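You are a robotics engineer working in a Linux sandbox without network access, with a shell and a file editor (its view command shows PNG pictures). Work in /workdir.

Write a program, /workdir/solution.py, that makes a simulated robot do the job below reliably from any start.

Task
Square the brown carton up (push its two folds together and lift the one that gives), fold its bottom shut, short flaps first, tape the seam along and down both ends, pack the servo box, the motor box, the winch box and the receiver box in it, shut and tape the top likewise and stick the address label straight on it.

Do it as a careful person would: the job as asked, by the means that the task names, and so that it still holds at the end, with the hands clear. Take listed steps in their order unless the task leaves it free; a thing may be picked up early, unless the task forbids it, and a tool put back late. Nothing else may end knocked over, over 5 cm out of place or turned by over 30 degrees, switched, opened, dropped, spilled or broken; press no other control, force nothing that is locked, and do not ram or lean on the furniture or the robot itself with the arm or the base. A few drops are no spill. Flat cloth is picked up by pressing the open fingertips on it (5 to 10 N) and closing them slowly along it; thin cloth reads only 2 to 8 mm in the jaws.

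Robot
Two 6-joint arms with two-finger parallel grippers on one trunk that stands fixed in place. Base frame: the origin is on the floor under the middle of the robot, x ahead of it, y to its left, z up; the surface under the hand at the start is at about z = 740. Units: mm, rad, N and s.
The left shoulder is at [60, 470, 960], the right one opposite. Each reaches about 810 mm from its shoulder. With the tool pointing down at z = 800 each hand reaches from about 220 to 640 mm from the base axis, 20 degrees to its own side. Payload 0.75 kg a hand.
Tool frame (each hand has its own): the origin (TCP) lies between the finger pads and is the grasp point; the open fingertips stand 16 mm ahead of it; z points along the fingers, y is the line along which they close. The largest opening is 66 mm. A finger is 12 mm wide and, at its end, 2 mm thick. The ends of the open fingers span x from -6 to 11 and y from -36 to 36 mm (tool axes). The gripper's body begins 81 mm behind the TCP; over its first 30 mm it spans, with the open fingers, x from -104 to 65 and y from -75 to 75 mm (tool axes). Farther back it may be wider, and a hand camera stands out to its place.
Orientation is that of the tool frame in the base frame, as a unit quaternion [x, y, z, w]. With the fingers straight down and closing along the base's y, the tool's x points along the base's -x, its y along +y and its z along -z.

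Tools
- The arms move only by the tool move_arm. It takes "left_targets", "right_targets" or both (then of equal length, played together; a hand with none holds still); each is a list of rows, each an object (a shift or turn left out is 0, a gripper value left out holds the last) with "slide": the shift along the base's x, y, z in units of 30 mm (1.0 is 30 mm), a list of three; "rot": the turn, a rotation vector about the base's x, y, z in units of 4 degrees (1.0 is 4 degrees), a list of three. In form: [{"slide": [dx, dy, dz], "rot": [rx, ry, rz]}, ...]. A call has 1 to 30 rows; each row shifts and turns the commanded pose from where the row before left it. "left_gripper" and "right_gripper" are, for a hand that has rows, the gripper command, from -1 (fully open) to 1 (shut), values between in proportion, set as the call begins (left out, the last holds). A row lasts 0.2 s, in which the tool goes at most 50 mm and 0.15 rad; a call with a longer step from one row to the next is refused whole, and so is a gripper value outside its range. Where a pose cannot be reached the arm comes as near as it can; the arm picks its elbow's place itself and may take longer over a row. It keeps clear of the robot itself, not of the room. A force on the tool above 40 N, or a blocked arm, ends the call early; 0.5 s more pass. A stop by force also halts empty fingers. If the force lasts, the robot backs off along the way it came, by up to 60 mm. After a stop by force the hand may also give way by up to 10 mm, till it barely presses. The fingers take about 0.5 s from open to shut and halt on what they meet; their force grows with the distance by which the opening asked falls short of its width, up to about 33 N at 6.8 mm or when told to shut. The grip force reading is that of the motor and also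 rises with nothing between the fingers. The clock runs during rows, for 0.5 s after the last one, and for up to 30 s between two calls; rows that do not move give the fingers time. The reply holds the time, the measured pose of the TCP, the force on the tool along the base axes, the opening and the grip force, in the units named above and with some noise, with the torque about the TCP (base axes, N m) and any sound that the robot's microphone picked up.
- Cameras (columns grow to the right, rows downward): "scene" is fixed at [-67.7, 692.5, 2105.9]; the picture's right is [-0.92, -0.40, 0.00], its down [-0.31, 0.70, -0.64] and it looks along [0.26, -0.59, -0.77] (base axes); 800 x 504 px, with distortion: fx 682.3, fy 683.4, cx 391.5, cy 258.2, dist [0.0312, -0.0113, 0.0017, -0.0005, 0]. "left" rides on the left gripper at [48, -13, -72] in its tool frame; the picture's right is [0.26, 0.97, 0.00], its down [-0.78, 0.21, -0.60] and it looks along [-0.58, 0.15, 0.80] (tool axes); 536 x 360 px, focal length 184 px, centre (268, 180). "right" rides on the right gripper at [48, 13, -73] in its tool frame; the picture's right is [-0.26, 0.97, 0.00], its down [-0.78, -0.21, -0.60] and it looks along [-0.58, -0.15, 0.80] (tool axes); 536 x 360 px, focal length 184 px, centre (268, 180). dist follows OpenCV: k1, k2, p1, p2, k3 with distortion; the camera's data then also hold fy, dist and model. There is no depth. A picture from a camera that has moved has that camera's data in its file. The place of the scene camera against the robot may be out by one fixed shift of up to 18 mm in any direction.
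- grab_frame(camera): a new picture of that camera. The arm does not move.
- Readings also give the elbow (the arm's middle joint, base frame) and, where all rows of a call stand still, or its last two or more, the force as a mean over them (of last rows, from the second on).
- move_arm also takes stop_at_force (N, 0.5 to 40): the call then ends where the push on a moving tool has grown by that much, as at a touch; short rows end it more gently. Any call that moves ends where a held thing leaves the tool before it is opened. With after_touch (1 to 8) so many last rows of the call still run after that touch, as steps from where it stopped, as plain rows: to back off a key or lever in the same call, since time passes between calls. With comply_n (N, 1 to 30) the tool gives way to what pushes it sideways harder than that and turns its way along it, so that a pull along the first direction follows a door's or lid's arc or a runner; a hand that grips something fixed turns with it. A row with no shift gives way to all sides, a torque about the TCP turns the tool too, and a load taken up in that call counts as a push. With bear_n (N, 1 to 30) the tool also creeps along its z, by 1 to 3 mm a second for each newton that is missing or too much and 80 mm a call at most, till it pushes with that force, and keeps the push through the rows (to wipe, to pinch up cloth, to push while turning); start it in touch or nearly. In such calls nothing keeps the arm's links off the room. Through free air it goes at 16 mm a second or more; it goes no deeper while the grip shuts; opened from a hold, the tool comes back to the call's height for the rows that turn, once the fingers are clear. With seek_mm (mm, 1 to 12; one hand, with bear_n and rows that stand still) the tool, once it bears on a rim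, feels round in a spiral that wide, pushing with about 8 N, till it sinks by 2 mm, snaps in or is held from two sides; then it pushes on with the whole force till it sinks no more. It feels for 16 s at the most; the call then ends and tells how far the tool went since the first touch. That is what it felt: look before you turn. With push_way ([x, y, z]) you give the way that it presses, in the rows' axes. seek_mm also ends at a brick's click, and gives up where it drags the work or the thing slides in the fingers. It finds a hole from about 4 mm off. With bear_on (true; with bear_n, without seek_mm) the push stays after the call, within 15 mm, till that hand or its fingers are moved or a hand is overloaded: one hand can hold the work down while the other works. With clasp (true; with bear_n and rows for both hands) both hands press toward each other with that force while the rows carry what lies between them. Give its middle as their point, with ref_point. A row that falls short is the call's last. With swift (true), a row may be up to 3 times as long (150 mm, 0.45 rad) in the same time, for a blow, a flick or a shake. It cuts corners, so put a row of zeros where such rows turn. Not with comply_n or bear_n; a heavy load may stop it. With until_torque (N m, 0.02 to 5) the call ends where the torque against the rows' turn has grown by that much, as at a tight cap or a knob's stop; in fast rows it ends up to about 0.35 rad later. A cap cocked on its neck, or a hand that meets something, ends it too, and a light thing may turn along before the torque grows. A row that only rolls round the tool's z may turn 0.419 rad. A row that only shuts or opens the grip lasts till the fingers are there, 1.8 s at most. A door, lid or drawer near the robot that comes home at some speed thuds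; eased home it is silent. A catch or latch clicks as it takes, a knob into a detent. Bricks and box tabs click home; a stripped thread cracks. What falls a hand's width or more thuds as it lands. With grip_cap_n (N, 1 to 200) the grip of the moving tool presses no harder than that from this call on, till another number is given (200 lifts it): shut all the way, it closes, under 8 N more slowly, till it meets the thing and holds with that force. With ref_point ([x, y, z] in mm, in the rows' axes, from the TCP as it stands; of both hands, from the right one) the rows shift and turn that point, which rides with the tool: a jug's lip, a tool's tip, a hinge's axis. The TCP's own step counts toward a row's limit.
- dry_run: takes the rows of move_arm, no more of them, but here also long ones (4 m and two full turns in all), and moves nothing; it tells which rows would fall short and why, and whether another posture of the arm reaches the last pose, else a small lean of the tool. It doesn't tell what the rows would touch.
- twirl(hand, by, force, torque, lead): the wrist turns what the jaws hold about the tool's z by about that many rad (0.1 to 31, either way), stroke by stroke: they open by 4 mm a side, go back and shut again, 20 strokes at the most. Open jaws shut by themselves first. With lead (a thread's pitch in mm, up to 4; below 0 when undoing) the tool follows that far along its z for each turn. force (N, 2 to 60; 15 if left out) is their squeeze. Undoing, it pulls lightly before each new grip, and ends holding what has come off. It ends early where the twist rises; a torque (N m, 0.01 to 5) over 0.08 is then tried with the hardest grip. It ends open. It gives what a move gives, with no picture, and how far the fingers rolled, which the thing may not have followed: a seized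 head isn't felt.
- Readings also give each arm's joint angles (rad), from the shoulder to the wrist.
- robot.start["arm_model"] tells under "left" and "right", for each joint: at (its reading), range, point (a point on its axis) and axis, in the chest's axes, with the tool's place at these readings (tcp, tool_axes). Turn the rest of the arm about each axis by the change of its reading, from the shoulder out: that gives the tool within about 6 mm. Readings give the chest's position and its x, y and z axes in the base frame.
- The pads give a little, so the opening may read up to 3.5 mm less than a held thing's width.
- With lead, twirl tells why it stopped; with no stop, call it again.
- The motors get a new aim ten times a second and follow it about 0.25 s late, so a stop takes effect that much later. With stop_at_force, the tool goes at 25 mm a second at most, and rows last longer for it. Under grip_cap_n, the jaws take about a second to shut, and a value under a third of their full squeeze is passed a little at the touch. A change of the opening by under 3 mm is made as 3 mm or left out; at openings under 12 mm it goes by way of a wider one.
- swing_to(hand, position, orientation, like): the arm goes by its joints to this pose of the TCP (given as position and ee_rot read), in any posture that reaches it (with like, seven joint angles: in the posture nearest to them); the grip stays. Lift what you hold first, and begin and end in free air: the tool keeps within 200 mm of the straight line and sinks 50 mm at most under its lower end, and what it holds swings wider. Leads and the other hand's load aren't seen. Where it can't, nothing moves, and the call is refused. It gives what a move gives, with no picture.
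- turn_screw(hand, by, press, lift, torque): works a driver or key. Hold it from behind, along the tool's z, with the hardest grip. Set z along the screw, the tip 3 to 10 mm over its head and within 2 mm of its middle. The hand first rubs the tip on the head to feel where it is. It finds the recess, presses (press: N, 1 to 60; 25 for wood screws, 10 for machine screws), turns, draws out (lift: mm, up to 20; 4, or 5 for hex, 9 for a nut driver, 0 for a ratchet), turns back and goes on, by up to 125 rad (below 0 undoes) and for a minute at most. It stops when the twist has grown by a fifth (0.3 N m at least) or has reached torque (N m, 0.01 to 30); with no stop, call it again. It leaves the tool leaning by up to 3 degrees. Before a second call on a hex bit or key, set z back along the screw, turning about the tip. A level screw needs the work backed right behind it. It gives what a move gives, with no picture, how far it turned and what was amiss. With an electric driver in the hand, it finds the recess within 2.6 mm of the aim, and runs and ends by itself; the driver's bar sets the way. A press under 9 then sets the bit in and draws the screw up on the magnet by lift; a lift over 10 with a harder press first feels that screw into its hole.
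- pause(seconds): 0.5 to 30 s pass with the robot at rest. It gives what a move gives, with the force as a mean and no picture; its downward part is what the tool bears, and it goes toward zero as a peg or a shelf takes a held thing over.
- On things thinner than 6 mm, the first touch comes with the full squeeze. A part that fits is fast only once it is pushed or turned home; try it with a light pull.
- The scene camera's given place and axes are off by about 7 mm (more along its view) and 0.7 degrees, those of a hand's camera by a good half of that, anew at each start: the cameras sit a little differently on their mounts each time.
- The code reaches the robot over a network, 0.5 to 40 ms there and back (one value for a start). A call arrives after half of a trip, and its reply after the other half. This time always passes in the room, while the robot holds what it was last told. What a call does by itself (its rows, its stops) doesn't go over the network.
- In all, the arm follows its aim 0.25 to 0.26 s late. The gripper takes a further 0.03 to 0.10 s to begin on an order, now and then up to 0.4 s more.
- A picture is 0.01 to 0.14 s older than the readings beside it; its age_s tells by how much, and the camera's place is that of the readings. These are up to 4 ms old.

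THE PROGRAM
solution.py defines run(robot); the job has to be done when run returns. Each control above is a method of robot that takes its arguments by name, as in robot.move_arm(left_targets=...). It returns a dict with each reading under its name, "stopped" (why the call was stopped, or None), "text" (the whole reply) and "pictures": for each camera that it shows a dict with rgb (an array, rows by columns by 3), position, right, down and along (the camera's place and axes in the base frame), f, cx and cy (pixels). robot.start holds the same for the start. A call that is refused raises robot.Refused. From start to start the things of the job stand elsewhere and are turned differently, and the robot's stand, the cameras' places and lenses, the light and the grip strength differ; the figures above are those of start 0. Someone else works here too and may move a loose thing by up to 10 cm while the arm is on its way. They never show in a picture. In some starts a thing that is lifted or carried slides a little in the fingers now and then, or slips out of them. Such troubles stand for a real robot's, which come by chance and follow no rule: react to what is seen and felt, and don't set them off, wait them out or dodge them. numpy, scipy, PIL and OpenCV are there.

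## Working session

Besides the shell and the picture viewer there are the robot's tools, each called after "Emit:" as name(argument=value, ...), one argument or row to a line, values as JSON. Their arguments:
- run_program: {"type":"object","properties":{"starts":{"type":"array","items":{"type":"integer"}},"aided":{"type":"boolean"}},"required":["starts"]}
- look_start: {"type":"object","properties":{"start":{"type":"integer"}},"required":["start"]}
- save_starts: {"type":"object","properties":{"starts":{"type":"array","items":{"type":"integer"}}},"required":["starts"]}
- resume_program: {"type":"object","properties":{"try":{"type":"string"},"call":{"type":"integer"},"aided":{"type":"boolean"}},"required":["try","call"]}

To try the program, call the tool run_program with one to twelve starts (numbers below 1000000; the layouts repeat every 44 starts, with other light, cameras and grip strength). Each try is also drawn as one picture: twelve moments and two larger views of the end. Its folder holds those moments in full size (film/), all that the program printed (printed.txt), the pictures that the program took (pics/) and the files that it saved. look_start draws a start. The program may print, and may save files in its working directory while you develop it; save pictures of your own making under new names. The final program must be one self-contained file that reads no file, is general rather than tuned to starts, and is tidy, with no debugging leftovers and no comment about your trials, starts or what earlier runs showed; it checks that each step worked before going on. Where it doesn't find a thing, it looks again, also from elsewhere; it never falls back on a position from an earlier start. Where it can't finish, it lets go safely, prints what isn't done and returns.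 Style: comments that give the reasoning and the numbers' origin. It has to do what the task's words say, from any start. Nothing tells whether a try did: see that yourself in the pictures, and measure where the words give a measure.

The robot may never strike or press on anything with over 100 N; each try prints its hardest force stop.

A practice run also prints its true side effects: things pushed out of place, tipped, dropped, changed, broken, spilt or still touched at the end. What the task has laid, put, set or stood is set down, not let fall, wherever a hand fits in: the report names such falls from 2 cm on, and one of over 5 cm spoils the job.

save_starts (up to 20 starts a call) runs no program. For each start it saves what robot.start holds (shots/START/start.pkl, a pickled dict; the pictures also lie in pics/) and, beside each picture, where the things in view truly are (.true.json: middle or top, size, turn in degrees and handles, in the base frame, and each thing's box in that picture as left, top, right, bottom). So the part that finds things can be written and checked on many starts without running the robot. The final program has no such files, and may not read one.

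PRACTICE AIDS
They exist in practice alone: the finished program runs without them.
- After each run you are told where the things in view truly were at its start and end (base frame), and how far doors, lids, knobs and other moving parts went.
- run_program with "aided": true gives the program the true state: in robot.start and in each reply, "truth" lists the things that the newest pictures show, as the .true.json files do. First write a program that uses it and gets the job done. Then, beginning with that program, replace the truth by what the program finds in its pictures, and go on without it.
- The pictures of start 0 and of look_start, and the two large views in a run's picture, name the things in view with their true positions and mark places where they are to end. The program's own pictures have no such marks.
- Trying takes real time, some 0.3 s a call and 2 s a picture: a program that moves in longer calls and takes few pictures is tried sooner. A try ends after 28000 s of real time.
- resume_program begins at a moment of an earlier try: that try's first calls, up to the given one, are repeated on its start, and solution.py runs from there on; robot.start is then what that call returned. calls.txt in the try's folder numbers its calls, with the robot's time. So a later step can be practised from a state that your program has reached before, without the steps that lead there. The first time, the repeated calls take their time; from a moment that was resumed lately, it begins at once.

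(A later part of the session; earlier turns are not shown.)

```bash
cd /workdir; cat src/p7_job.py
```

```text
# ---------------------------------------------------------------- the job

# The tape gun lying on its side: origin in its middle, x toward the roller, z up.
ROLLER = vec(141.5, -50.5, 0)
GUN_BLOCKS = ([span(Pose(), (-154, -30, -29), (-15, -4, 18)), span(Pose(), (60, -63, -29), (154, -10, 29))]
              + [Block(Pose((40, 7.5, 0), rz(k * np.pi / 4)), (106, 44, 58)) for k in range(4)])
GUN_BALLS = np.array([(x, -18, 0, 22) for x in (-135, -100, -65, -30)]
                     + [(40, 7, 0, 58), (100, -40, 0, 30), (135, -45, 0, 28)], float)
# It is held at the root of its handle, next to its weight, where it does not swivel in the jaws.
GUN_GRIP = Pose((-45, -18.5, -2), DOWN @ rz(np.pi))
# With the seam at this yaw the left hand can hold the carton while the gun goes down either end.
WORK_YAW = 52 * RAD


class Job:
    """The robot and what is known about the things."""

    def __init__(self, robot):
        self.body = Body(robot)
        self.left, self.right = self.body.arms
        self.carton = None
        self.gun = None            # its pose on the table
        self.gun_held = False
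        self.gun_grip = GUN_GRIP   # the tool's pose in the gun's frame
        self.goods = {}            # name: block, for those that are not yet packed
        self.board = None
        self.label = None          # its pose on the feeder

    def room(self, without=()):
        """Everything but the carton."""
        feeder = Pose(vec(*self.label.p[:2], TABLE), self.label.R)
        blocks = [self.board, span(feeder, (-36, -61, 0), (88, 61, 77)), span(feeder, (-58, -39, 73), (0, 39, 77))]
        # The leaflet leans back from behind the feeder, and a wall stands beyond the gun.
        blocks.append(span(Pose(feeder.p + X * 95, ry(25 * RAD)), (0, -540, 0), (300, -70, 320)))
        blocks.append(span(Pose(vec(0, self.gun.p[1] - 230, TABLE)), (-400, -300, -300), (1200, 0, 1200)))
        if not self.gun_held:
            blocks += [Block(self.gun @ part.pose, 2 * part.half) for part in GUN_BLOCKS]
        return blocks + [block for name, block in self.goods.items() if name not in without]

    def everything(self):
        return self.room() + self.carton.blocks()

    def plan(self, arm, options, keep=None, work=None, **more):
        """The best of these paths; see `choose`. The carton is the work unless told otherwise."""
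        return choose(self.body, arm, options, self.room() if keep is None else keep,
                      self.carton.blocks() if work is None else work, **more)

    def enter(self, arm, plan):
        """Takes the arm to the beginning of a planned path, and gives that path."""
        path, posture, room = plan
        if room < -3:
            raise Trouble('the %s hand has no room for its next step' % arm.hand)
        travel(self.body, arm, posture, self.everything(), margin=15, within=2)
        return path

    def reach(self, arm, *options, **more):
        return self.enter(arm, self.plan(arm, *options, **more))

    def bear(self, arm, force):
        """Leaves the hand pressing down."""
        self.body.play({arm: [arm.goal] * 12}, press=[arm], bear_n=force, push_way=[0, 0, -1], bear_on=True)

    def touch(self, arm):
        """Lets the fingertips down till they rest, and gives the hand's pose there."""
        self.body.push(arm, [arm.goal] * 8, bear_n=4, push_way=[0, 0, -1])
        arm.goal = arm.pose
        return arm.pose

    def work_place(self):
        """Where the carton is shut: as near to the left arm as board and feeder allow.

        It stays as far from the table's edge as the board is, and the hand must fit beside the gun.
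        """
        room = Blocks(self.room())
        x = self.board.pose.p[0] + 5
        for y in np.arange(min(self.board.pose.p[1] - 200, max(-140, self.gun.p[1] + 270)), -400, -5):
            K = Carton.standing((x, y), WORK_YAW, 'bottom').rim
            outline = [(*K([u * 124, v * 87, 0])[:2], z, 0)
                       for u in (-1, 0, 1) for v in (-1, 0, 1) for z in (TABLE + 5, TABLE + 70)]
            if room.clearance(np.array(outline)) > 22:
                return vec(x, y)
        raise Trouble('there is no free place for the carton')


def under_fold(angle, lead, below):
    """A finger's place (y, z) under the right fold, which turns about the front wall's edge."""
    return -LONG / 2 + lead - WIDE * np.cos(angle * RAD), WIDE * np.sin(angle * RAD) - below


def stop_behind_fold(job, plan):
    """Stands the left fingertips on the table behind the left fold, or the carton slips under them."""
    path = job.enter(job.left, plan)
    job.body.go(job.left, path[1], step=10, within=2)
    return job.touch(job.left)


def crack_carton(job, force=21, skew=0):
    """Pushes the flat carton's folds together and lifts the right one till the walls have given.

    The push opens it only by the 3 mm that its line lies above the lower creases. So the fingers
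    stand upright, where they meet both layers, and rock through that.
    """
    body, left, right = job.body, job.left, job.right
    C = job.carton.pose
    way = C.R[:, 1]
    body.hands({left: 0, right: 0})
    # Angle of the walls, lean of the tool and push in N.
    steps = ((1.2, -2, force), (7, 6, force), (16, 8, 0.6 * force), (29, 8, 6), (42, 8, 2))

    def plans(x):
        stops = [[placed(TIP, R, C([x, y, z])) for y, z in ((132, 35), (130, 5))]
                 for R in leans((-60, -75, -90), (12, 18, 24), (0, 150, 180, 210), C.R)]
        pushes = [[placed(TIP, C.R @ rx((across + skew) * RAD) @ ry(along * RAD) @ DOWN @ rz(roll),
                          C([np.clip(x, -34, 34), y, z]))
                   for across, (y, z) in [(-2, (-304, 30)), (-2, (-303, 5))]
                   + [(across, under_fold(a, 4, 1.5 + a / 6)) for a, across, _ in steps]]
                  for along in (0, -15, 15) for roll in (0, np.pi)]
        return job.plan(left, stops), job.plan(right, pushes)

    stop, path = max(possible(plans, (-34, 0, -64, 34)), key=lambda both: min(8, both[0][2], both[1][2]))
    stop, path = stop_behind_fold(job, stop), job.enter(right, path)
    body.go(right, path[1], step=10, within=2)
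    lift = Z * (job.touch(right).p[2] - path[1].p[2] + 5)
    print('lift', lift, C.local(stop(TIP)))
    stopped = body.move({left: [left.braced(stop, -way * s[2], standing=True) for s in steps],
                         right: [right.braced(pose.shifted(lift), way * s[2]) for pose, s in zip(path[2:], steps)]},
                        press=body.arms, step=4)
    job.note('given')
    # Flat, the folds are 410 apart; at the last step they are 384 apart.
    given = not stopped and np.linalg.norm(C.local(left.pose(TIP))[1:] - C.local(right.pose(TIP))[1:]) < 408
    print('apart', np.linalg.norm(C.local(left.pose(TIP))[1:] - C.local(right.pose(TIP))[1:]))
    body.move({left: [stop], right: [path[4].shifted(-way * 4), path[1].shifted(Z * 12), path[0].shifted(Z * 40)]}, step=9)
    retreat(body, left, -90 * stop.R[:, 2])
    if not given:
        raise Trouble('the folds did not give')


def open_carton(job):
    """Lifts the right fold of the cracked carton up and over, well past square."""
    body, left, right = job.body, job.left, job.right
    C, shear = job.carton.pose, job.carton.shear / RAD
    body.hands({left: 0, right: OPEN})
    first = under_fold(shear, -16, min(10, 3 * shear - 4))
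    rise = [under_fold(a, 14, min(14, a)) for a in np.linspace(shear, 70, 7)]
    # Creases spring back to about half of their largest fold.
    # Meanwhile it is slid to the right, to keep its left wall off the goods.
    over = [under_fold(a, slid - CARD / np.sin(a * RAD) + 18 / np.tan(a * RAD), below)
            for a, slid, below in ((83, 10, 14), (95, 8, 15), (108, 5, 16), (134, -35, 20),
                                   (120, -35, 18), (105, -35, 16), (92, -35, 12), (90, -36, 2))]
    risen = Carton(C, 82 * RAD).blocks()

    def plans(x):
        stops = [[placed(TIP, R, C([x, y, z])) for y, z in ((134, 35), (130, 7))]
                 for R in leans((-75, -90, -105), (30, 35, 42), (30, 120, 150, 180, 210), C.R)]
        pushes = [[placed(TIP - Y * OPEN / 2 * np.sign(R[1, 1]), R, C([np.clip(x, -34, 34), y, z]))
                   for y, z in [np.add(first, (-3, 35)), first] + rise + over]
                  for R in (C.R @ rx(20 * RAD) @ ry(along * RAD) @ DOWN @ rz(roll)
                            for along in (0, -15, 15) for roll in (0, np.pi))]
        return job.plan(left, stops, job.room() + risen), job.plan(right, pushes)

    stop, path = max(possible(plans, (-34, 0, 34, -64, 64, -74)), key=lambda both: min(10, both[0][2], both[1][2]))
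    stop, path = stop_behind_fold(job, stop), job.enter(right, path)
    body.go(right, path[1], step=10, within=2)
    body.push(right, path[2:10], step=6)
    job.note('risen')
    # The other finger now presses on top, so that the table's friction can take the left hand's place.
    job.bear(right, 14)
    job.note('borne')
    retreat(body, left, -50 * stop.R[:, 2], C.R @ vec(0, 120, 130))
    job.note('left away')
    body.push(right, path[10:12], step=7, bear_n=10, push_way=[0, 0, -1])
    job.note('past')
    body.push(right, path[12:13], step=7)
    job.note('over')
    body.push(right, path[13:15], step=7)
    job.note('back')
    body.push(right, path[15:], step=3)
    job.note('back')
    retreat(body, right, C.R @ vec(0, -12, 12), Z * 60)


def tip_up(job):
    """Takes the upper bottom flap, stands the carton on its top flaps and brings it to square."""
    body, left, right = job.body, job.left, job.right
    carton = job.carton
    C, shear = carton.pose, carton.shear
    middle = C.local(carton.middle)
    # The sheared carton is 330 long, and the left arm reaches its corner only at a small yaw.
    place, yaw = job.work_place(), 10 * RAD
    place[1] = min(place[1], job.board.pose.p[1] - 290)
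    edge = vec(HIGH / 2 + FLAP, middle[1], 0)
    end = Carton.standing(place, yaw, 'bottom', shear).pose(edge)
    poses = [placed(edge, rz(C.yaw + t * (yaw - C.yaw)) @ ry(angle * RAD), C(edge) + t * (end - C(edge)))
             for angle, t in ((25, 0.05), (35, 0.3), (50, 0.75), (65, 1), (78, 1), (90, 1))]
    # The flap is taken in line with the carton's weight. It is bent up, as the hand cannot lie level.
    crease = Pose((-HIGH / 2, middle[1], 2 * middle[2]))
    paths = []
    for R in leans((0, 15, 30, 45), [90], (90, 270)):
        grip = Pose((-60, 0, 0), R)
        first = C @ crease @ Pose(R=ry(27 * RAD)) @ grip
        paths.append([(first @ Pose((0, 0, -50))).shifted(-Z * 14), first.shifted(-Z * 14), first]
                     + [pose @ crease @ grip for pose in poses])
    body.hands({right: 60})
    path = job.reach(right, paths)
    body.go(right, path[1], step=10, within=2)
    body.go(right, path[2], step=4, grips={right: 0}, rest=2)
    body.go(right, *path[3:], step=12, within=2)


def square_up(job):
    """Presses the standing carton's two sharp corners toward each other till it is square."""
    body, left, right = job.body, job.left, job.right
    carton = job.carton
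    place, yaw, flap = carton.middle, carton.yaw, ('back', 'bottom')
    # It springs back by a degree or two.
    way = [Carton.standing(place, yaw, 'bottom', shear) for shear in np.linspace(carton.shear, 93 * RAD, 3)]
    # The right hand holds the flap next to the far corner.
    held = take_flap(job, [flap], [-80], way)

    def catch(carton, R):
        """The open fingertips touch the two flaps beside the near corner, just above the rim."""
        corner = carton.pose([-HIGH / 2 - 20, LONG / 2, 0])
        front, side = -carton.plate('front').R[:, 2], -carton.plate('left').R[:, 2]
        half = R[:, 1] * np.sign(R[:, 1] @ front) * OPEN / 2
        return placed(TIP, R, np.linalg.solve([front, side, Z], [front @ (corner - half),
                                                                 side @ (corner + half) + CARD / 2, corner[2]]))

    paths = [[catch(way[0], R).shifted(-unit(R[:, 2] * vec(1, 1, 0)) * 50)] + [catch(c, R) for c in way]
             for R in leans((-15, -25, -35), (55, 70, 85), (0, 180))]
    body.hands({left: OPEN})
    path = job.reach(left, paths)
    body.go(left, path[1], step=10, within=2)
    body.move({left: path[2:], right: held[1:]}, step=6)
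    body.move({left: [path[-1]], right: [held[-1]]})
    body.go(left, path[-1].shifted(path[0].p - path[1].p), path[-1] @ Pose((0, 0, -110)), step=20)
    leave_flap(job)


def take_flap(job, flaps, places, way):
    """The right hand takes one of the upright flaps; gives its poses for the cartons along `way`."""
    body, right = job.body, job.right
    paths = []
    for flap, along, skew, face in product(flaps, places, (0, -20, 20, -40, 40), (Z, -Z)):
        grip = Pose((64, along, 0), frame(rz(skew * RAD) @ -X, y=face))
        poses = [carton.folded({flap: job.carton.folds.get(flap, 0)}).plate(flap) @ grip for carton in way]
        paths.append([poses[0] @ Pose((0, 0, -50))] + poses)
    body.hands({right: 44})
    path = job.reach(right, paths)
    body.go(right, path[1], step=12, within=2)
    body.grip(right, 0)
    return path[1:]


def leave_flap(job):
    job.body.grip(job.right, 30)
    job.body.go(job.right, job.right.pose @ Pose((0, 0, -65)), step=20)


def shift_carton(job, place, yaw, up):
    """Slides the open, standing carton to a place, by a flap."""
    carton = job.carton
    swing = (yaw - carton.yaw + np.pi / 2) % np.pi - np.pi / 2
    way = [Carton.standing(carton.middle[:2] + t * (place - carton.middle[:2]), carton.yaw + t * swing, up, carton.shear)
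           for t in (0, 0.33, 0.67, 1)]
    path = take_flap(job, [(wall, up) for wall in WALLS], [0], way)
    job.body.go(job.right, *path[1:], step=12, within=2)
    leave_flap(job)


def on_short(side, angle, reach, along, off=3.0):
    """A point `off` outside a short flap that is folded by `angle`, in the rim's frame."""
    c, s = np.cos(angle * RAD), np.sin(angle * RAD)
    return vec(side * (LONG / 2 - reach * s + off * c), along, -CARD + reach * c + off * s)


def on_long(side, angle, reach, along, off=3.0):
    c, s = np.cos(angle * RAD), np.sin(angle * RAD)
    return vec(along, side * (WIDE / 2 - reach * s + off * c), reach * c + off * s)


FOLDS = (0, 15, 30, 45, 60, 75, 91)


def fold_shorts(job, end):
    """Pushes the short flaps against each other, and leaves the right jaws as a wedge between their edges.

    Every flap springs back when let go, and the carton slides at a touch. So each push has a
    counter-push, and each flap is held till the next one lies on it.
    """
    body, left, right = job.body, job.left, job.right
    carton = job.carton
    K = carton.rim
    shorts = [carton.flap_toward(end, side * K.R[:, 0]) for side in (-1, 1)]
    body.hands({left: 0, right: OPEN})
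    # The line is as far from the first long flap as the hand's camera allows.
    line, paths = -9, []
    for tilt in (0, 15, 25):
        def pose(angle, point, finger):
            R = K.R @ rx(tilt * max(0, 1 - angle / 60) * RAD) @ frame(-Z, x=-Y)
            return placed(TIP + Y * finger, R, K(point))
        paths.append([pose(0, on_short(1, 0, r, line, 30), -34) for r in (110, 68)]
                     + [pose(a, on_short(1, a, 68 + a / 15, line), -34) for a in FOLDS]
                     + [pose(90, (x, line, z), 0) for x, z in ((3, -6), (0, -16), (0, -24))])
    wedge = job.reach(right, paths)
    push = job.reach(left, [[placed(TIP, R, K(on_short(-1, 0, 64, line, 45)))]
                            + [placed(TIP, R, K(on_short(-1, a, 64 - a / 7, line))) for a in FOLDS]
                            for R in leans((0, -12, -25), (45, 55, 65, 72), (0, 90, 180, 270), K.R)],
                     job.room() + carton.blocks(without=shorts))
    body.go(right, wedge[1], step=12, within=2)
    body.move({left: push[1:], right: wedge[2:-3]}, step=7)
    body.go(right, *wedge[-3:], step=5)
    retreat(body, left, K.R @ vec(-15, 0, 20), K.R @ vec(-90, 0, 40), step=14)
    job.carton = carton.folded({flap: np.pi / 2 for flap in shorts})


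def fold_first_long(job, end):
    """The upper left finger folds the long flap on its side and stays on it; the lower one backs the wall."""
    body, left, right = job.body, job.left, job.right
    K = job.carton.rim
    flap = job.carton.flap_toward(end, K.R[:, 1])
    paths = []
    for x, R in product((-50, -65), leans((-90, -75, -60), (35, 45), (90, 270), K.R)):
        across = R[:, 1] * np.sign(R[2, 1]) * OPEN
        last = -across @ K.R[:, 1] - CARD
        points = [on_long(1, 0, 64, x, 40)] + [on_long(1, a, min(64, last / np.sin(max(a, 1) * RAD)), x)
                                               for a in (0, 15, 32, 48, 62, 76, 91)]
        paths.append([placed(TIP, R, K(point) - across / 2) for point in points])
    body.hands({left: OPEN})
    push = job.reach(left, paths, job.room() + job.carton.blocks(without=[flap]))
    # Half folded, the long flap already lies over the short ones' corners and holds them.
    body.go(left, *push[1:5], step=7)
    job.note('half')
    body.go(right, right.pose.shifted(Z * 140), step=15, grips={right: 56})
    body.push(left, push[5:], step=7)
    job.bear(left, 14)
    job.carton = job.carton.folded({flap: np.pi / 2})


def fold_second_long(job, end):
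    """The right hand folds the last flap, in line with the left finger at the wall, or the carton would turn."""
    body, left, right = job.body, job.left, job.right
    K = job.carton.rim
    flap = job.carton.flap_toward(end, -K.R[:, 1])
    x = max(-50, K.local(left.pose(TIP))[0])
    body.hands({right: 0})
    path = job.reach(right, [[placed(TIP, R, K(on_long(-1, 0, 70, x, 35)))]
                             + [placed(TIP, R, K(on_long(-1, a, 70 - a / 9, x))) for a in FOLDS]
                             for R in leans((90, 105, 120), (30, 42), (0, 90, 180, 270), K.R)],
                     job.room() + job.carton.blocks(without=[flap]))
    job.note('entered')
    body.push(right, path[1:5], step=7)
    job.note('half')
    body.push(right, path[5:], step=7)
    job.bear(right, 10)
    job.note('down')
    retreat(body, left, K.R @ vec(0, 12, 30), K.R @ vec(0, 50, 50), step=12)
    job.carton = job.carton.folded({flap: np.pi / 2, job.carton.flap_toward(end, K.R[:, 1]): 52 * RAD})


def hold_seam(job, end):
    """One left finger folds the first long flap down again; the other lands on the second one."""
    body, left, right = job.body, job.left, job.right
    K = job.carton.rim
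    flap = job.carton.flap_toward(end, K.R[:, 1])
    paths = []
    for R in leans((0, -12, -24), (35, 45, 55, 65), (0, 180), K.R):
        across = R[:, 1] * np.sign(R[:, 1] @ K.R[:, 1]) * 62
        x = -97 + across @ K.R[:, 0]
        paths.append([placed(TIP, R, K(on_long(1, a, 56, x, 5)) - across / 2) for a in (20, 40, 56, 72, 90)])
    body.hands({left: 60})
    hold = job.reach(left, paths, job.room() + job.carton.blocks(without=[flap]))
    body.push(left, hold[1:], step=7)
    job.bear(left, 16)
    job.note('held')
    retreat(body, right, Z * 30, K.R @ vec(30, -30, 80))
    job.carton = job.carton.folded({flap: np.pi / 2})


def fold_shut(job, end):
    for step in (fold_shorts, fold_first_long, fold_second_long, hold_seam):
        step(job, end)
        job.see_carton()


def take_gun(job):
    body, right = job.body, job.right
    # The wrist's roll has a gap just where this grip falls; a gun that is taken askew turns into line.
    grips = [job.gun @ Pose(GUN_GRIP.p, rz(askew * RAD) @ GUN_GRIP.R) for askew in (0, 4, -4, 8, -8, 12, -12)]
    grip = next((g for g in grips if postures('right', g) and postures('right', g.shifted(Z * 60))), grips[0])
    body.hands({right: 50})
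    travel(body, right, grip.shifted(Z * 60), job.everything(), margin=15, within=2)
    body.go(right, grip, step=10, within=2)
    if not 17 < body.grip(right, 0) < 26:
        raise Trouble('the tape gun is not in the jaws')
    job.gun, job.gun_held = grip @ GUN_GRIP.inv(), True
    right.load = np.column_stack([GUN_GRIP.local(GUN_BALLS[:, :3]), GUN_BALLS[:, 3]])
    body.go(right, grip.shifted(Z * 30), step=6)
    body.go(right, grip.shifted(Z * 110), step=15)


def return_gun(job):
    body, right = job.body, job.right
    grip = job.gun @ job.gun_grip
    travel(body, right, grip.shifted(Z * 70), job.everything(), margin=15, within=2)
    body.go(right, grip.shifted(Z * 8), step=12, within=2)
    body.push(right, [grip.shifted(-Z * 4)], step=3)
    body.grip(right, 50)
    job.gun_held, right.load = False, None
    body.go(right, grip.shifted(Z * 90), step=15)


def run_tape(job, stop=False):
    """One strip: up the right end, along the seam and down the left end.

    The gun twists in the jaws like a spring. Held aslant to the card, it evens out the roller's push.
    """
    body, left, right = job.body, job.left, job.right
    K = job.carton.rim
    end, top = LONG / 2 + CARD + 12, 14.5      # where the roller's middle is when it touches

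    def gun(angle, x, z):
        """The tool's pose with the roller at (x, z) and the gun pointing `angle` down from the seam."""
        return placed(ROLLER, K.R @ ry(angle * RAD) @ rx(np.pi / 2), K([x, 0, z])) @ job.gun_grip

    def roll(way, force, *path, step=7):
        body.push(right, path, step=step, bear_n=force, push_way=(K.R @ way).tolist())
        job.note('roll')

    def free(*path):
        """Off the card; the push has left the arm's aim off, so each pose is reached before the next."""
        right.lag = np.zeros(6)
        for pose in path:
            if body.go(right, pose, step=7, within=3):
                raise Trouble('the tape gun was stopped')
        job.note('free')

    start = job.reach(right, [[gun(130, end + 45, -66), gun(130, end + 28, -66)]],
                      beyond=[gun(130, end, top), gun(86, 100, top), gun(86, -end, top), gun(30, -end, -60)])
    body.go(right, gun(130, end + 3, -66), step=10, within=2)
    roll(-X, 4, *[gun(130, end, -66)] * 4, gun(130, end, 4), step=5)
    free(gun(120, end + 3, top + 4), gun(86, end - 18, top + 3))
    roll(-Z, 5, *[gun(86, end - 18, top)] * 4, gun(86, -20, top))

    # The tape now holds the flaps. The left hand makes way, and holds the carton beside the seam.
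    body.go(left, left.pose.shifted(Z * 60), step=15)
    body.hands({left: 0})
    hold = job.reach(left, [[placed(TIP, R, K([x, 62, z])) for z in (35, 7)] for x in (-70, -50)
                            for R in leans((-60, -75, -90), (45, 55, 65), (0, 90, 180, 270), K.R)], job.everything(), [])
    body.go(left, hold[1], step=8, within=2)
    job.bear(left, 20)
    roll(-Z, 5, gun(86, 14 - end, top))
    if stop: return
    free(gun(70, 8 - end, top + 4), gun(45, -end - 4, top), gun(30, -end - 3, -2))
    roll(X, 3, *[gun(30, -end, -2)] * 4, gun(30, -end, -41), step=5)
    for a in (44, 52, 58, 64):
        roll(X, 3, gun(a, -end, -41), step=5)
    free(gun(55, -end - 25, -41), gun(55, -end - 40, 40))
    body.go(right, gun(75, -end - 40, 110), step=15)
    retreat(body, left, Z * 70)


def carry(job, motions, force):
    """Both open hands clasp the carton's ends and take it along.

    A motion is the way of the line between the hands, as (frame, roll about its x), with the
    choice of slants that a hand may have on it. A hand rocks about its two fingertips.
    """
    body = job.body

    def plans(motion):
        way, slants = motion
        found = []
        for arm in body.arms:
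            side, paths = -SIDE[arm.hand], []
            for face, slant in product((1, -1), slants):
                path = []
                for (line, roll), tilt in zip(way, slant):
                    R = line.R @ rx(roll * RAD) @ ry(-side * tilt * RAD) @ frame(-side * X, y=face * Y)
                    path.append(placed(TIP, R, line([side * (LONG / 2 + CARD + abs(tilt) / 7), 0, 0])))
                paths.append([path[0].shifted(way[0][0].R[:, 0] * side * 18 - path[0].R[:, 2] * 20)] + path
                             + [path[-1].shifted(way[-1][0].R @ vec(side * 22, 0, 12))])
            found.append(job.plan(arm, paths))
        return found

    body.hands({arm: OPEN for arm in body.arms})
    best = max(possible(plans, motions), key=lambda both: min(plan[2] for plan in both))
    paths = {arm: job.enter(arm, plan) for arm, plan in zip(body.arms, best)}
    body.move({arm: path[1:2] for arm, path in paths.items()}, step=8)
    body.play({arm: [path[1]] * 8 for arm, path in paths.items()}, press=body.arms, clasp=True, bear_n=force)
    job.note('clasp')
    for part, step in [(slice(k, k + 1), 14) for k in range(2, len(paths[job.left]) - 2)] + [(slice(-2, -1), 5)]:
        if body.move({arm: path[part] for arm, path in paths.items()}, step=step, press=body.arms, clasp=True, bear_n=force):
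            raise Trouble('the hands were stopped while they held the carton')
        job.note('carry')
    for arm in body.arms:
        arm.lag = np.zeros(6)
    body.move({arm: path[-1:] for arm, path in paths.items()}, step=6)
    for arm in body.arms:
        retreat(body, arm, -50 * arm.pose.R[:, 2])


def straighten(job):
    """Turns the shut carton on the table till its ends face the two arms."""
    K = job.carton.rim
    line = K @ Pose((0, 0, -22))
    end = Pose(vec(*job.work_place(), line.p[2]), rz(-np.pi / 2))
    carry(job, [([(line.toward(end, t), 0) for t in (0, 0.3, 0.6, 0.95, 1)], [[tilt] * 5 for tilt in (82, 74, 66, 58, 50)])], 3)


def turn_over(job):
    """Lifts the carton, rolls it half round and stands it on its bottom."""
    K = job.carton.rim
    # The hands' line goes through the carton's weight, 13 mm off the walls' middle.
    first = K @ Pose((0, 0, -HIGH / 2 - 13))
    last = Pose(vec(*job.work_place(), TABLE + CARD + HIGH / 2 + 13), rz(-np.pi / 2))
    # The flaps sweep a circle of 150 mm, and must clear the feeder.
    air = Pose(vec(*last.p[:2], 985), last.R)
    parts = np.linspace(0, 1, 5)
    slants = [[a, a, *(a - parts * (a + b)), -b, -b, -b] for a in (20, 35) for b in (35, 48)]
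    carry(job, [([(first, 0), (first.shifted(Z * 60), 0)] + [(air, roll * t) for t in parts]
                 + [(last.shifted(Z * z), roll) for z in (100, 14, -4)], slants) for roll in (180, -180)], 18)
    job.carton = Carton.standing(last.p, np.pi, 'top')
```

```bash
cd /workdir; cat src/lib.py; cat solution.py
```

```text
# development loader and harness: all parts in one namespace
import glob as _g, os as _o, pickle, time, sys, re as _re, copy as _copy
for _f in sorted(_g.glob('/workdir/src/p[0-9]*.py')):
    exec(compile(open(_f).read(), _f, 'exec'), globals())
np.set_printoptions(precision=1, suppress=True, linewidth=170)
OFFS={1:{'right':[-0.83,1.17,-1.28,1.17,2.34,-2.11],'left':[-1.23,-0.33,-0.03,2.79,0.33,0.36]},
      5:{'right':[-0.73,-1.26,1.22,2.45,-1.4,1.3],'left':[0.54,0.81,-0.94,-2.27,0.45,-0.82]}}
def I(v): return str(np.round(v).astype(int).tolist()).replace(' ','')
def load(f): return pickle.load(open(f,'rb'))
TR={}; FRESH={}
class Spy:
    """counts calls, keeps the truth, prints odd lines"""
    def __init__(s,robot,n=0): s.r=robot; s.n=n; s.start=robot.start; s.Refused=robot.Refused; s.see(robot.start)
    def see(s,r):
        FRESH.clear(); FRESH.update({t['name']:t for t in r.get('truth',[])}); TR.update(FRESH)
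    def __getattr__(s,k):
        def f(**a):
            s.n+=1; r=getattr(s.r,k)(**a); s.see(r)
            if k!='grab_frame':
                for l in r.get('text','').split('\n'):
                    if l.startswith('stopped'): l=l[:75]+' L%s R%s'%(np.round(r['left_wrist_force']),np.round(r['right_wrist_force']))
                    if l.strip() and not l.startswith(('left','right','chest','time_s','stops so far')): print(f'   >>{s.n}',l[:200],flush=True)
            return r
        return f
def tfit(T):
    W={n.split()[2]:t for n,t in T.items() if n.endswith('wall')}
    th=[t['now'] if w!='back' else 180-t['now'] for w,t in W.items()]
    th=(th[0] if th else TR['brown carton left wall']['now'])*RAD
    folds={(w,e):TR.get(f'brown carton {w} {e} flap',{'now':0})['now']*RAD for w in WALLS for e in ('top','bottom')}
    pl=Carton(Pose(),th,folds).plates(); A=[];B=[]
    for n,t in T.items():
        k=n.split()[2:]
        if n=='brown carton': key='front'
        elif n.endswith('wall'): key=k[0]
        elif n.endswith('flap'): key=(k[0],k[1])
        else: continue
        p,l,h=pl[key]; A.append(p([h/2,0,0])); B.append(t['centre'])
    A=np.array(A);B=np.array(B,float)
    if th<10*RAD: return Carton(tpose(TR['brown carton'],740),th,folds)
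    R=Rot.align_vectors(B-B.mean(0),A-A.mean(0))[0].as_matrix()
    return Carton(Pose(B.mean(0)-R@A.mean(0),R),th,folds)
def tpose(t,z=None):
    c=np.array(t['centre'],float)
    if z is not None: c[2]=z
    return Pose(c,rz((t['yaw']+90)*RAD))
def tblock(t): return Block(tpose(t),np.array(t['size'])[[1,0,2]])
def tall(job):
    T={}
    for c in ('scene','right','left'):
        job.body.robot.grab_frame(camera=c); T.update(FRESH)
        if sum(n.endswith('flap') for n in T)>=7: break
    return T
def cs(c): return f"C{I(c.middle)} yaw {c.yaw/RAD:.0f} pitch {np.arcsin(np.clip(-c.pose.R[2,0],-1,1))/RAD:.0f} W{c.shear/RAD:.0f} "+' '.join(f'{k[0][0]}{k[1][0]}={v/RAD:.0f}' for k,v in c.folds.items() if abs(v)>1.5*RAD)
def true_carton(job):
    job.carton=tfit(tall(job)); print('  see',cs(job.carton),flush=True)
def note(job,tag):
    s=f'  {job.body.robot.n} {tag}'
    job.body.robot.grab_frame(camera='scene'); t=FRESH.get('red tape gun')
    if job.gun_held and t:
        K=job.carton.rim; c=K.local(t['centre']); d=c-K.local(t['handles'][0])
        gx=unit(ry(np.arctan2(16.7,93))@d); gy=np.cross(-Y,gx)
        s+=f" roller {(c+141.5*gx-50.5*gy).round()} beta {np.arctan2(-gx[2],gx[0])/RAD:.0f}"
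    K=job.carton.rim if abs(job.carton.pose.R[2,0])>.9 else Pose()
    for a in job.body.arms: s+=f" {a.hand[0].upper()}{I(K.local(a.pose(TIP)))} F{I(a.force@K.R)}"
    if sum(n.startswith('brown carton') for n in FRESH)>=4: s+=' '+cs(tfit(FRESH))
    print(s,flush=True)
Job.note=note
def unlean(R):
    z=R[:,2]; az=np.arctan2(z[1],z[0])/RAD; t=np.arccos(np.clip(-z[2],-1,1))/RAD; M=lean(az,t,0).T@R
    return round(az),round(t),round(np.arctan2(M[1,0],M[0,0])/RAD)
LOUD=False
_enter=Job.enter
def _ent(job,arm,plan):
    r=plan; print('  ',arm.hand,'room',round(r[2]),unlean(r[0][0].R),'slack',round(min(inverse(arm.hand,p)[1] for p in r[0])),'q5',round(r[1][4],1),flush=True); return _enter(job,arm,plan)
Job.enter=_ent
_choose=choose
def choose(body,arm,*a,**k):
    t=time.time(); r=_choose(body,arm,*a,**k)
    if LOUD: print('  ',arm.hand,'room',round(r[2]),unlean(r[0][0].R),'slack',round(min(inverse(arm.hand,p)[1] for p in r[0])),'q5',round(r[1][4],1),f'{time.time()-t:.1f}s',flush=True)
    return r
def shot(job,c,name):
    pic=job.body.robot.grab_frame(camera=c)['pictures'][c]; cv2.imwrite(name+'.png',pic['rgb'][:,:,::-1])
    pickle.dump((pic,dict(FRESH),{k:v for k,v in job.body.reply.items() if k!='pictures'}),open(name+'.pkl','wb')); return pic
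def campose(pic): return Pose(pic['position'],np.column_stack([pic['right'],pic['down'],pic['along']]))
def rectify(pic,cam,plane,x0,x1,y0,y1,s=3,step=20):
    u,v=np.meshgrid(np.arange(x0,x1,1/s),np.arange(y1,y0,-1/s))
    P=cam.local(plane(np.stack([u,v,0*u],-1)))
    z=np.where(P[...,2]>1,P[...,2],1e-3)
    m=cv2.remap(np.ascontiguousarray(pic['rgb'][:,:,::-1]),(pic['f']*P[...,0]/z+pic['cx']).astype('f4'),(pic['f']*P[...,1]/z+pic['cy']).astype('f4'),cv2.INTER_CUBIC)
    o=m.copy()
    for x in range(int(np.ceil(x0/step))*step,int(x1),step): cv2.line(o,(int((x-x0)*s),0),(int((x-x0)*s),9999),(0,255,0),1); cv2.putText(m,str(x),(int((x-x0)*s),12),0,.4,(0,255,255))
    for y in range(int(np.ceil(y0/step))*step,int(y1),step): cv2.line(o,(0,int((y1-y)*s)),(9999,int((y1-y)*s)),(0,255,0),1); cv2.putText(m,str(y),(0,int((y1-y)*s)),0,.4,(0,255,255))
    return cv2.addWeighted(m,.8,o,.2,0)
def save(job,tag):
    """checkpoint: the job's state, named after the call it follows"""
    body=job.body; r=body.robot
    body.take(r.pause(seconds=0.5)); body.robot=None; rep=body.reply; body.reply=None
    pickle.dump((job,dict(TR)),open(f'ck_{r.n}.pkl','wb')); body.robot=r; body.reply=rep
    print(f'== {tag}: call {r.n} t={rep["time_s"]}',flush=True)
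def restore(robot,run,n):
    job,T=load(_g.glob(f'/workdir/runs/{run}_*/ck_{n}.pkl')[0]); TR.update(T)
    job.body.robot=Spy(robot,n); job.body.take(robot.start); return job
GOODS=('servo','motor','winch','receiver')
def truejob(robot,start=1):
    job=Job(Spy(robot))
    for a in job.body.arms: a.offset=np.array(OFFS[start][a.hand])*RAD; a.goal=a.pose
    TR.setdefault('red tape gun',dict(centre=[467,-516,769],yaw=4))
    t=TR['red tape gun']; job.gun=Pose(t['centre'],rz(t['yaw']*RAD))
    job.board=tblock(TR['goods board']); job.label=tpose(TR['address label'])
    job.goods={n:tblock(TR[n+' box']) for n in GOODS}; job.carton=Carton(tpose(TR['brown carton'],740),2*RAD)
    return job
class Mock:
    """kinematic stand-in: perfect tracking, no physics"""
    class Refused(Exception): pass
    def __init__(s,q=None):
        s.q={'left':vec(0.981,0.712,0.579,0,1.866,0.977),'right':vec(0.206,0.126,1.677,0,1.349,0.202)}
        LEAD[:]=0; s.q.update(q or {}); s.w={'left':66.,'right':66.}; s.t=0; s.n=0; s.start=s.reply(); s.shut=0
    def reply(s):
        r={'time_s':round(s.t,1),'stopped':None,'text':'','pictures':{}}
        for h in SIDE:
            P=forward(h,s.q[h]); r[h+'_position']=P.p; r[h+'_ee_rot']=Rot.from_matrix(P.R).as_quat()
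            r[h+'_joint angles']=np.insert(s.q[h],2,0); r[h+'_gripper_width']=s.w[h]; r[h+'_wrist_force']=np.zeros(3)
        return r
    def move_arm(s,**k):
        s.n+=1
        for h in SIDE:
            rows=k.get(h+'_targets') or []
            P=forward(h,s.q[h])
            for row in rows:
                P=Pose(P.p+30*np.array(row.get('slide',[0,0,0])),turn(4*RAD*np.array(row.get('rot',[0,0,0]),float))@P.R)
                s.q[h]=follow(h,P,s.q[h])
                if joint_room(s.q[h])<0 or inverse(h,P)[1]<0: print('  MOCK: out of reach',h,P.p,s.q[h].round(2))
            if h+'_gripper' in k: s.w[h]=max(s.shut if h=='right' else 0,(1-k[h+'_gripper'])*33)
        if getattr(s,'job',None):
            B=[arm_balls(a.hand,s.q[a.hand],round(s.w[a.hand]),a.load) for a in s.job.body.arms]; d=apart(*B)
            if d<12: print('  MOCK: arms',round(d),'apart at',s.n)
        s.t+=.5+.2*max(len(k.get(h+'_targets') or []) for h in SIDE)
        return s.reply()
    def pause(s,seconds): s.t+=seconds; return s.reply()
def mockjob(cx,cy,dc=(0,0,0),dg=(20,-405,8)):
    job=Job(Mock()); job.label=Pose([cx+124,cy+230,815]); B=Pose([cx-55,cy+255,744.5])
    job.board=Block(B,(190,200,9)); job.gun=Pose([cx+dg[0],cy+dg[1],769],rz(dg[2]*RAD))
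    job.goods={n:Block(B@Pose([x,y,4.5+s[2]/2]),s) for n,x,y,s in (('servo',-47,50,(48,66,32)),('motor',-47,-50,(44,68,40)),('winch',47,50,(46,64,36)),('receiver',47,-50,(44,60,24)))}
    job.carton=Carton(Pose([cx+dc[0],cy+dc[1],740],rz(dc[2]*RAD)),2*RAD)
    job.body.robot.job=job; Job.see_carton=lambda s:None; Job.note=lambda s,t:None
    return job
def why(hand,q,width,blocks,minr=6,load=None):
    B=arm_balls(hand,q,width,load); B=B[B[:,3]>minr]; out=[]
    for i,k in enumerate(blocks):
        d=k.distance(B[:,:3])-B[:,3]; j=d.argmin(); out.append((round(d[j]),i,forward(hand,q).local(B[j,:3]).round().tolist()))
    return sorted(out,key=lambda o:o[0])[:2]
def true_gun(job):
    job.body.robot.grab_frame(camera='scene'); t=FRESH['red tape gun']; T=job.right.pose
    G=T@GUN_GRIP.inv(); d=G.local(t['centre'])-G.local(t['handles'][0]); d=unit(rz(-np.arctan2(16.7,93))@d)
    G=Pose(t['centre'],G.R@turn(np.cross(X,d))); job.gun_grip=G.inv()@T
    print('  gun grip',job.gun_grip.p.round(),'turn',(np.cross(X,d)/RAD).round(1))
def look(job,arm,point,dist,views,axes=np.eye(3)):
    s=-SIDE[arm.hand]; M=Pose((48,13*s,-72),frame((-0.58,-0.15*s,0.8),x=(-0.26*s,0.97,0)))
    opts=[]
    for b,t in views:
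        for r in (0,90,180,270):
            R=axes@lean(b,t,r); P=Pose(point-R[:,2]*dist,R)@M.inv(); opts.append([P,P])
    job.reach(arm,opts,job.everything(),[])
import sys; sys.path.insert(0,'/workdir/src'); from lib import *
Job.see_carton=true_carton
def run(robot):
    job=restore(robot,'074',292); b=job.body; L,R=b.arms
    def nt(tag):
        b.robot.grab_frame(camera='scene'); c=tfit(FRESH); K=c.rim
        print('  ',tag,I(c.middle),round(c.yaw/RAD),I(K.local(R.pose(TIP))),(R.force@K.R).round(1),np.round(b.reply['right_ft_torque'],2))
    K=job.carton.rim; retreat(b,L,Z*80)
    # push the end wall with the right hand: free, then in contact
    P=job.reach(R,[[placed(TIP,K.R@ry(-20*RAD)@frame(-X,y=f*Y),K([x,0,-66])) for x in (190,170)] for f in (1,-1)])
    for k in range(6):
        b.go(R,P[0].shifted(-K.R[:,0]*15*(k+1)),step=3); nt('push')
    b.go(R,P[0],step=10)
    # press down on the rim and slide up: friction of one fingertip against a held carton
    job.see_carton(); K=job.carton.rim; b.hands({L:0})
    p=job.reach(L,[[placed(TIP,K.R@lean(0,35,r),K([-60,0,z])) for z in (30,6)] for r in (0,180)]); b.go(L,p[1],step=8); job.bear(L,25)
    P=job.reach(R,[[placed(TIP,K.R@ry(-35*RAD)@frame(-X,y=f*Y),K([x,0,-90])) for x in (150,135)] for f in (1,-1)])
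    b.go(R,P[1],step=5)
    for d in (25,25,-25,-25): b.go(R,R.goal.shifted(Z*d),step=3); nt('free %d'%d)
    o=dict(bear_n=5,push_way=(-K.R[:,0]).tolist())
    b.push(R,[R.goal]*8,**o); nt('on')
    for d in (25,25,-25,-25): b.push(R,[R.goal.shifted(Z*d)],step=3,**o); nt('rub %d'%d)
```

```bash
cd /workdir; cat k6.py lay.py k8.py; cat runs/074_start1/printed.txt | tail -22
```

```text
from lay import *
import lib
lib.shot=lib.save=lambda *a:None
for i in [int(a) for a in sys.argv[1:]]:
    job,T=layjob(i); print('#',i,job.work_place())
    job.carton=Carton.standing(job.work_place(),WORK_YAW if i>1 else 43*RAD,'bottom').folded({(w,'bottom'):np.pi/2 for w in WALLS})
    for h,p in (('left',(330,200,1080)),('right',(380,-400,1050))):
        job.body.robot.q[h]=postures(h,Pose(p,DOWN))[0]
    job.body.take(job.body.robot.reply())
    try:
        t=time.time(); straighten(job); job.carton=Carton.standing(job.work_place(),0,'bottom',folds=job.carton.folds); turn_over(job); print(round(time.time()-t,1),'s')
    except Trouble as e: print('TROUBLE',e)
import json,glob,sys
sys.path.insert(0,'/workdir/src'); from lib import *
def truth(i):
    T={}
    for c in ['scene','left','right']:
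        for t in json.load(open(f'/workdir/shots/{i}/pics/000_{c}.true.json'))['things']: T[t['name']]=t
    return T
def layjob(i):
    T=truth(i); lab=T['address label']['centre']; job=mockjob(lab[0]-124,lab[1]-230)
    job.label=tpose(T['address label']); C=None
    if 'brown carton' in T: C=tpose(T['brown carton'],740)
    else:
        t=T['brown carton inside']; C=Pose(t['top'],rz((t['yaw']+90)*RAD))@Pose((44.5,0,-88))
    job.carton=Carton(C,2*RAD)
    if 'goods board' in T: job.board=tblock(T['goods board'])
    for n in GOODS:
        if n+' box' in T: job.goods[n]=tblock(T[n+' box'])
    if 'red tape gun' in T: t=T['red tape gun']; job.gun=Pose(t['centre'],rz(t['yaw']*RAD))
    return job,T
if __name__=='__main__':
  for i in range(20):
    job,T=layjob(i); C=job.carton.pose; B=job.board
    fold=C(np.array([[x,120,4] for x in np.linspace(-135,135,28)]))
    print(i,C.p[:2].round(),round(C.yaw/RAD),'board',C.local(B.pose.p)[:2].round(),round(B.pose.yaw/RAD),'gap',B.distance(fold).min().round(),'feeder',C.local(job.label.p)[:2].round(),'gun',C.local(job.gun.p)[:2].round() if 'red tape gun' in T else None,'dist',np.linalg.norm(C([0,125,0])[:2]-shoulder('left')[:2]).round())
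from lay import *
for i in range(20):
    job,T=layjob(i); l=job.label.p
    print(i,'c',I(l[:2]-(124,230)),'carton',I(job.carton.pose.p[:2]),'board',I(job.board.pose.p[:2]),'work',I(job.work_place()),end=' | ' if i%2==0 else '\n')
   >>231 heard: snap
  231 roll roller [-138.    1.  -53.] beta 58 L[-67,63,10] F[2,-1,23] R[-218,15,121] F[-13,6,-7] C[320,-144,876] yaw 43 pitch 90 W92 fb=90 lb=90 bb=90 rb=90
  233 roll roller [-140.    1.  -49.] beta 63 L[-66,63,10] F[3,0,24] R[-203,15,132] F[-12,6,-7] C[320,-144,876] yaw 43 pitch 90 W92 fb=90 lb=90 bb=90 rb=90
  235 roll roller [-145.   -0.  -45.] beta 69 L[-66,63,10] F[2,0,24] R[-186,15,140] F[-13,6,-5] C[320,-144,876] yaw 43 pitch 90 W92 fb=90 lb=90 bb=90 rb=90
  240 free roller [-189.    1.   30.] beta 60 L[-66,63,10] F[1,-1,23] R[-260,17,206] F[-10,8,-5] C[320,-144,876] yaw 43 pitch 90 W92 fb=90 lb=90 bb=90 rb=90
  see C[320,-144,876] yaw 43 pitch 90 W92 fb=90 lb=90 bb=90 rb=90
== taped: call 247 t=354.0
== gun back: call 266 t=385.7
  266 gun L[-68,64,59] F[-1,0,-3] R[362,-192,-85] F[1,1,-7] C[320,-144,876] yaw 43 pitch 90 W92 fb=90 lb=90 bb=90 rb=90
{'name': 'red tape gun', 'centre': [472.0, -516.0, 769.0], 'size': [307.0, 125.0, 58.0], 'yaw': 4.0, 'tilt': 0, 'foot_top_z': [740.0, 798.0], 'handles': [[380.0, -539.0, 769.0]]}
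   left room 15 (-47, 16, 0) slack 66 q5 1.1
   right room 15 (133, 8, -180) slack 138 q5 1.3
  280 clasp L[-124,2,-28] F[-27,12,0] R[132,1,-20] F[12,4,7] C[322,-146,876] yaw 43 pitch 90 W92 fb=90 lb=90 bb=90 rb=90
  282 carry L[-64,97,-28] F[-33,10,-4] R[115,-93,-19] F[16,4,0] C[337,-162,876] yaw -4 pitch 90 W92 fb=90 lb=90 bb=90 rb=90
  284 carry L[-58,101,-27] F[-32,10,-3] R[112,-97,-19] F[15,3,-1] C[338,-162,877] yaw -6 pitch 90 W92 fb=90 lb=90 bb=90 rb=90
  see C[333,-158,876] yaw -5 pitch 90 W92 ft=2 fb=90 lb=90 bb=90 rb=90
== straight: call 292 t=413.4
   left room 15 (-95, 55, -180) slack 154 q5 0.7
   right room 15 (85, 55, 180) slack 274 q5 1.1
  302 clasp L[-129,3,-65] F[-11,-4,4] R[125,2,-64] F[10,-3,0] C[333,-155,876] yaw -7 pitch 90 W92 ft=2 fb=90 lb=90 bb=90 rb=90
   >>305 stopped in row 25 (right hand): the force on the tool passed its limit at 4 L[-1.  1.  1.] R[-1.  0.  1.]
TROUBLE the hands were stopped while they held the carton ["turn_over(job); job.see_carton(); save(job,'turned')", 'carry(job, [([(first, 0), (first.shifted(Z * 60), 0)] + [(air, roll * t) for t in parts]', "raise Trouble('the hands were stopped while they held the carton')"]
```

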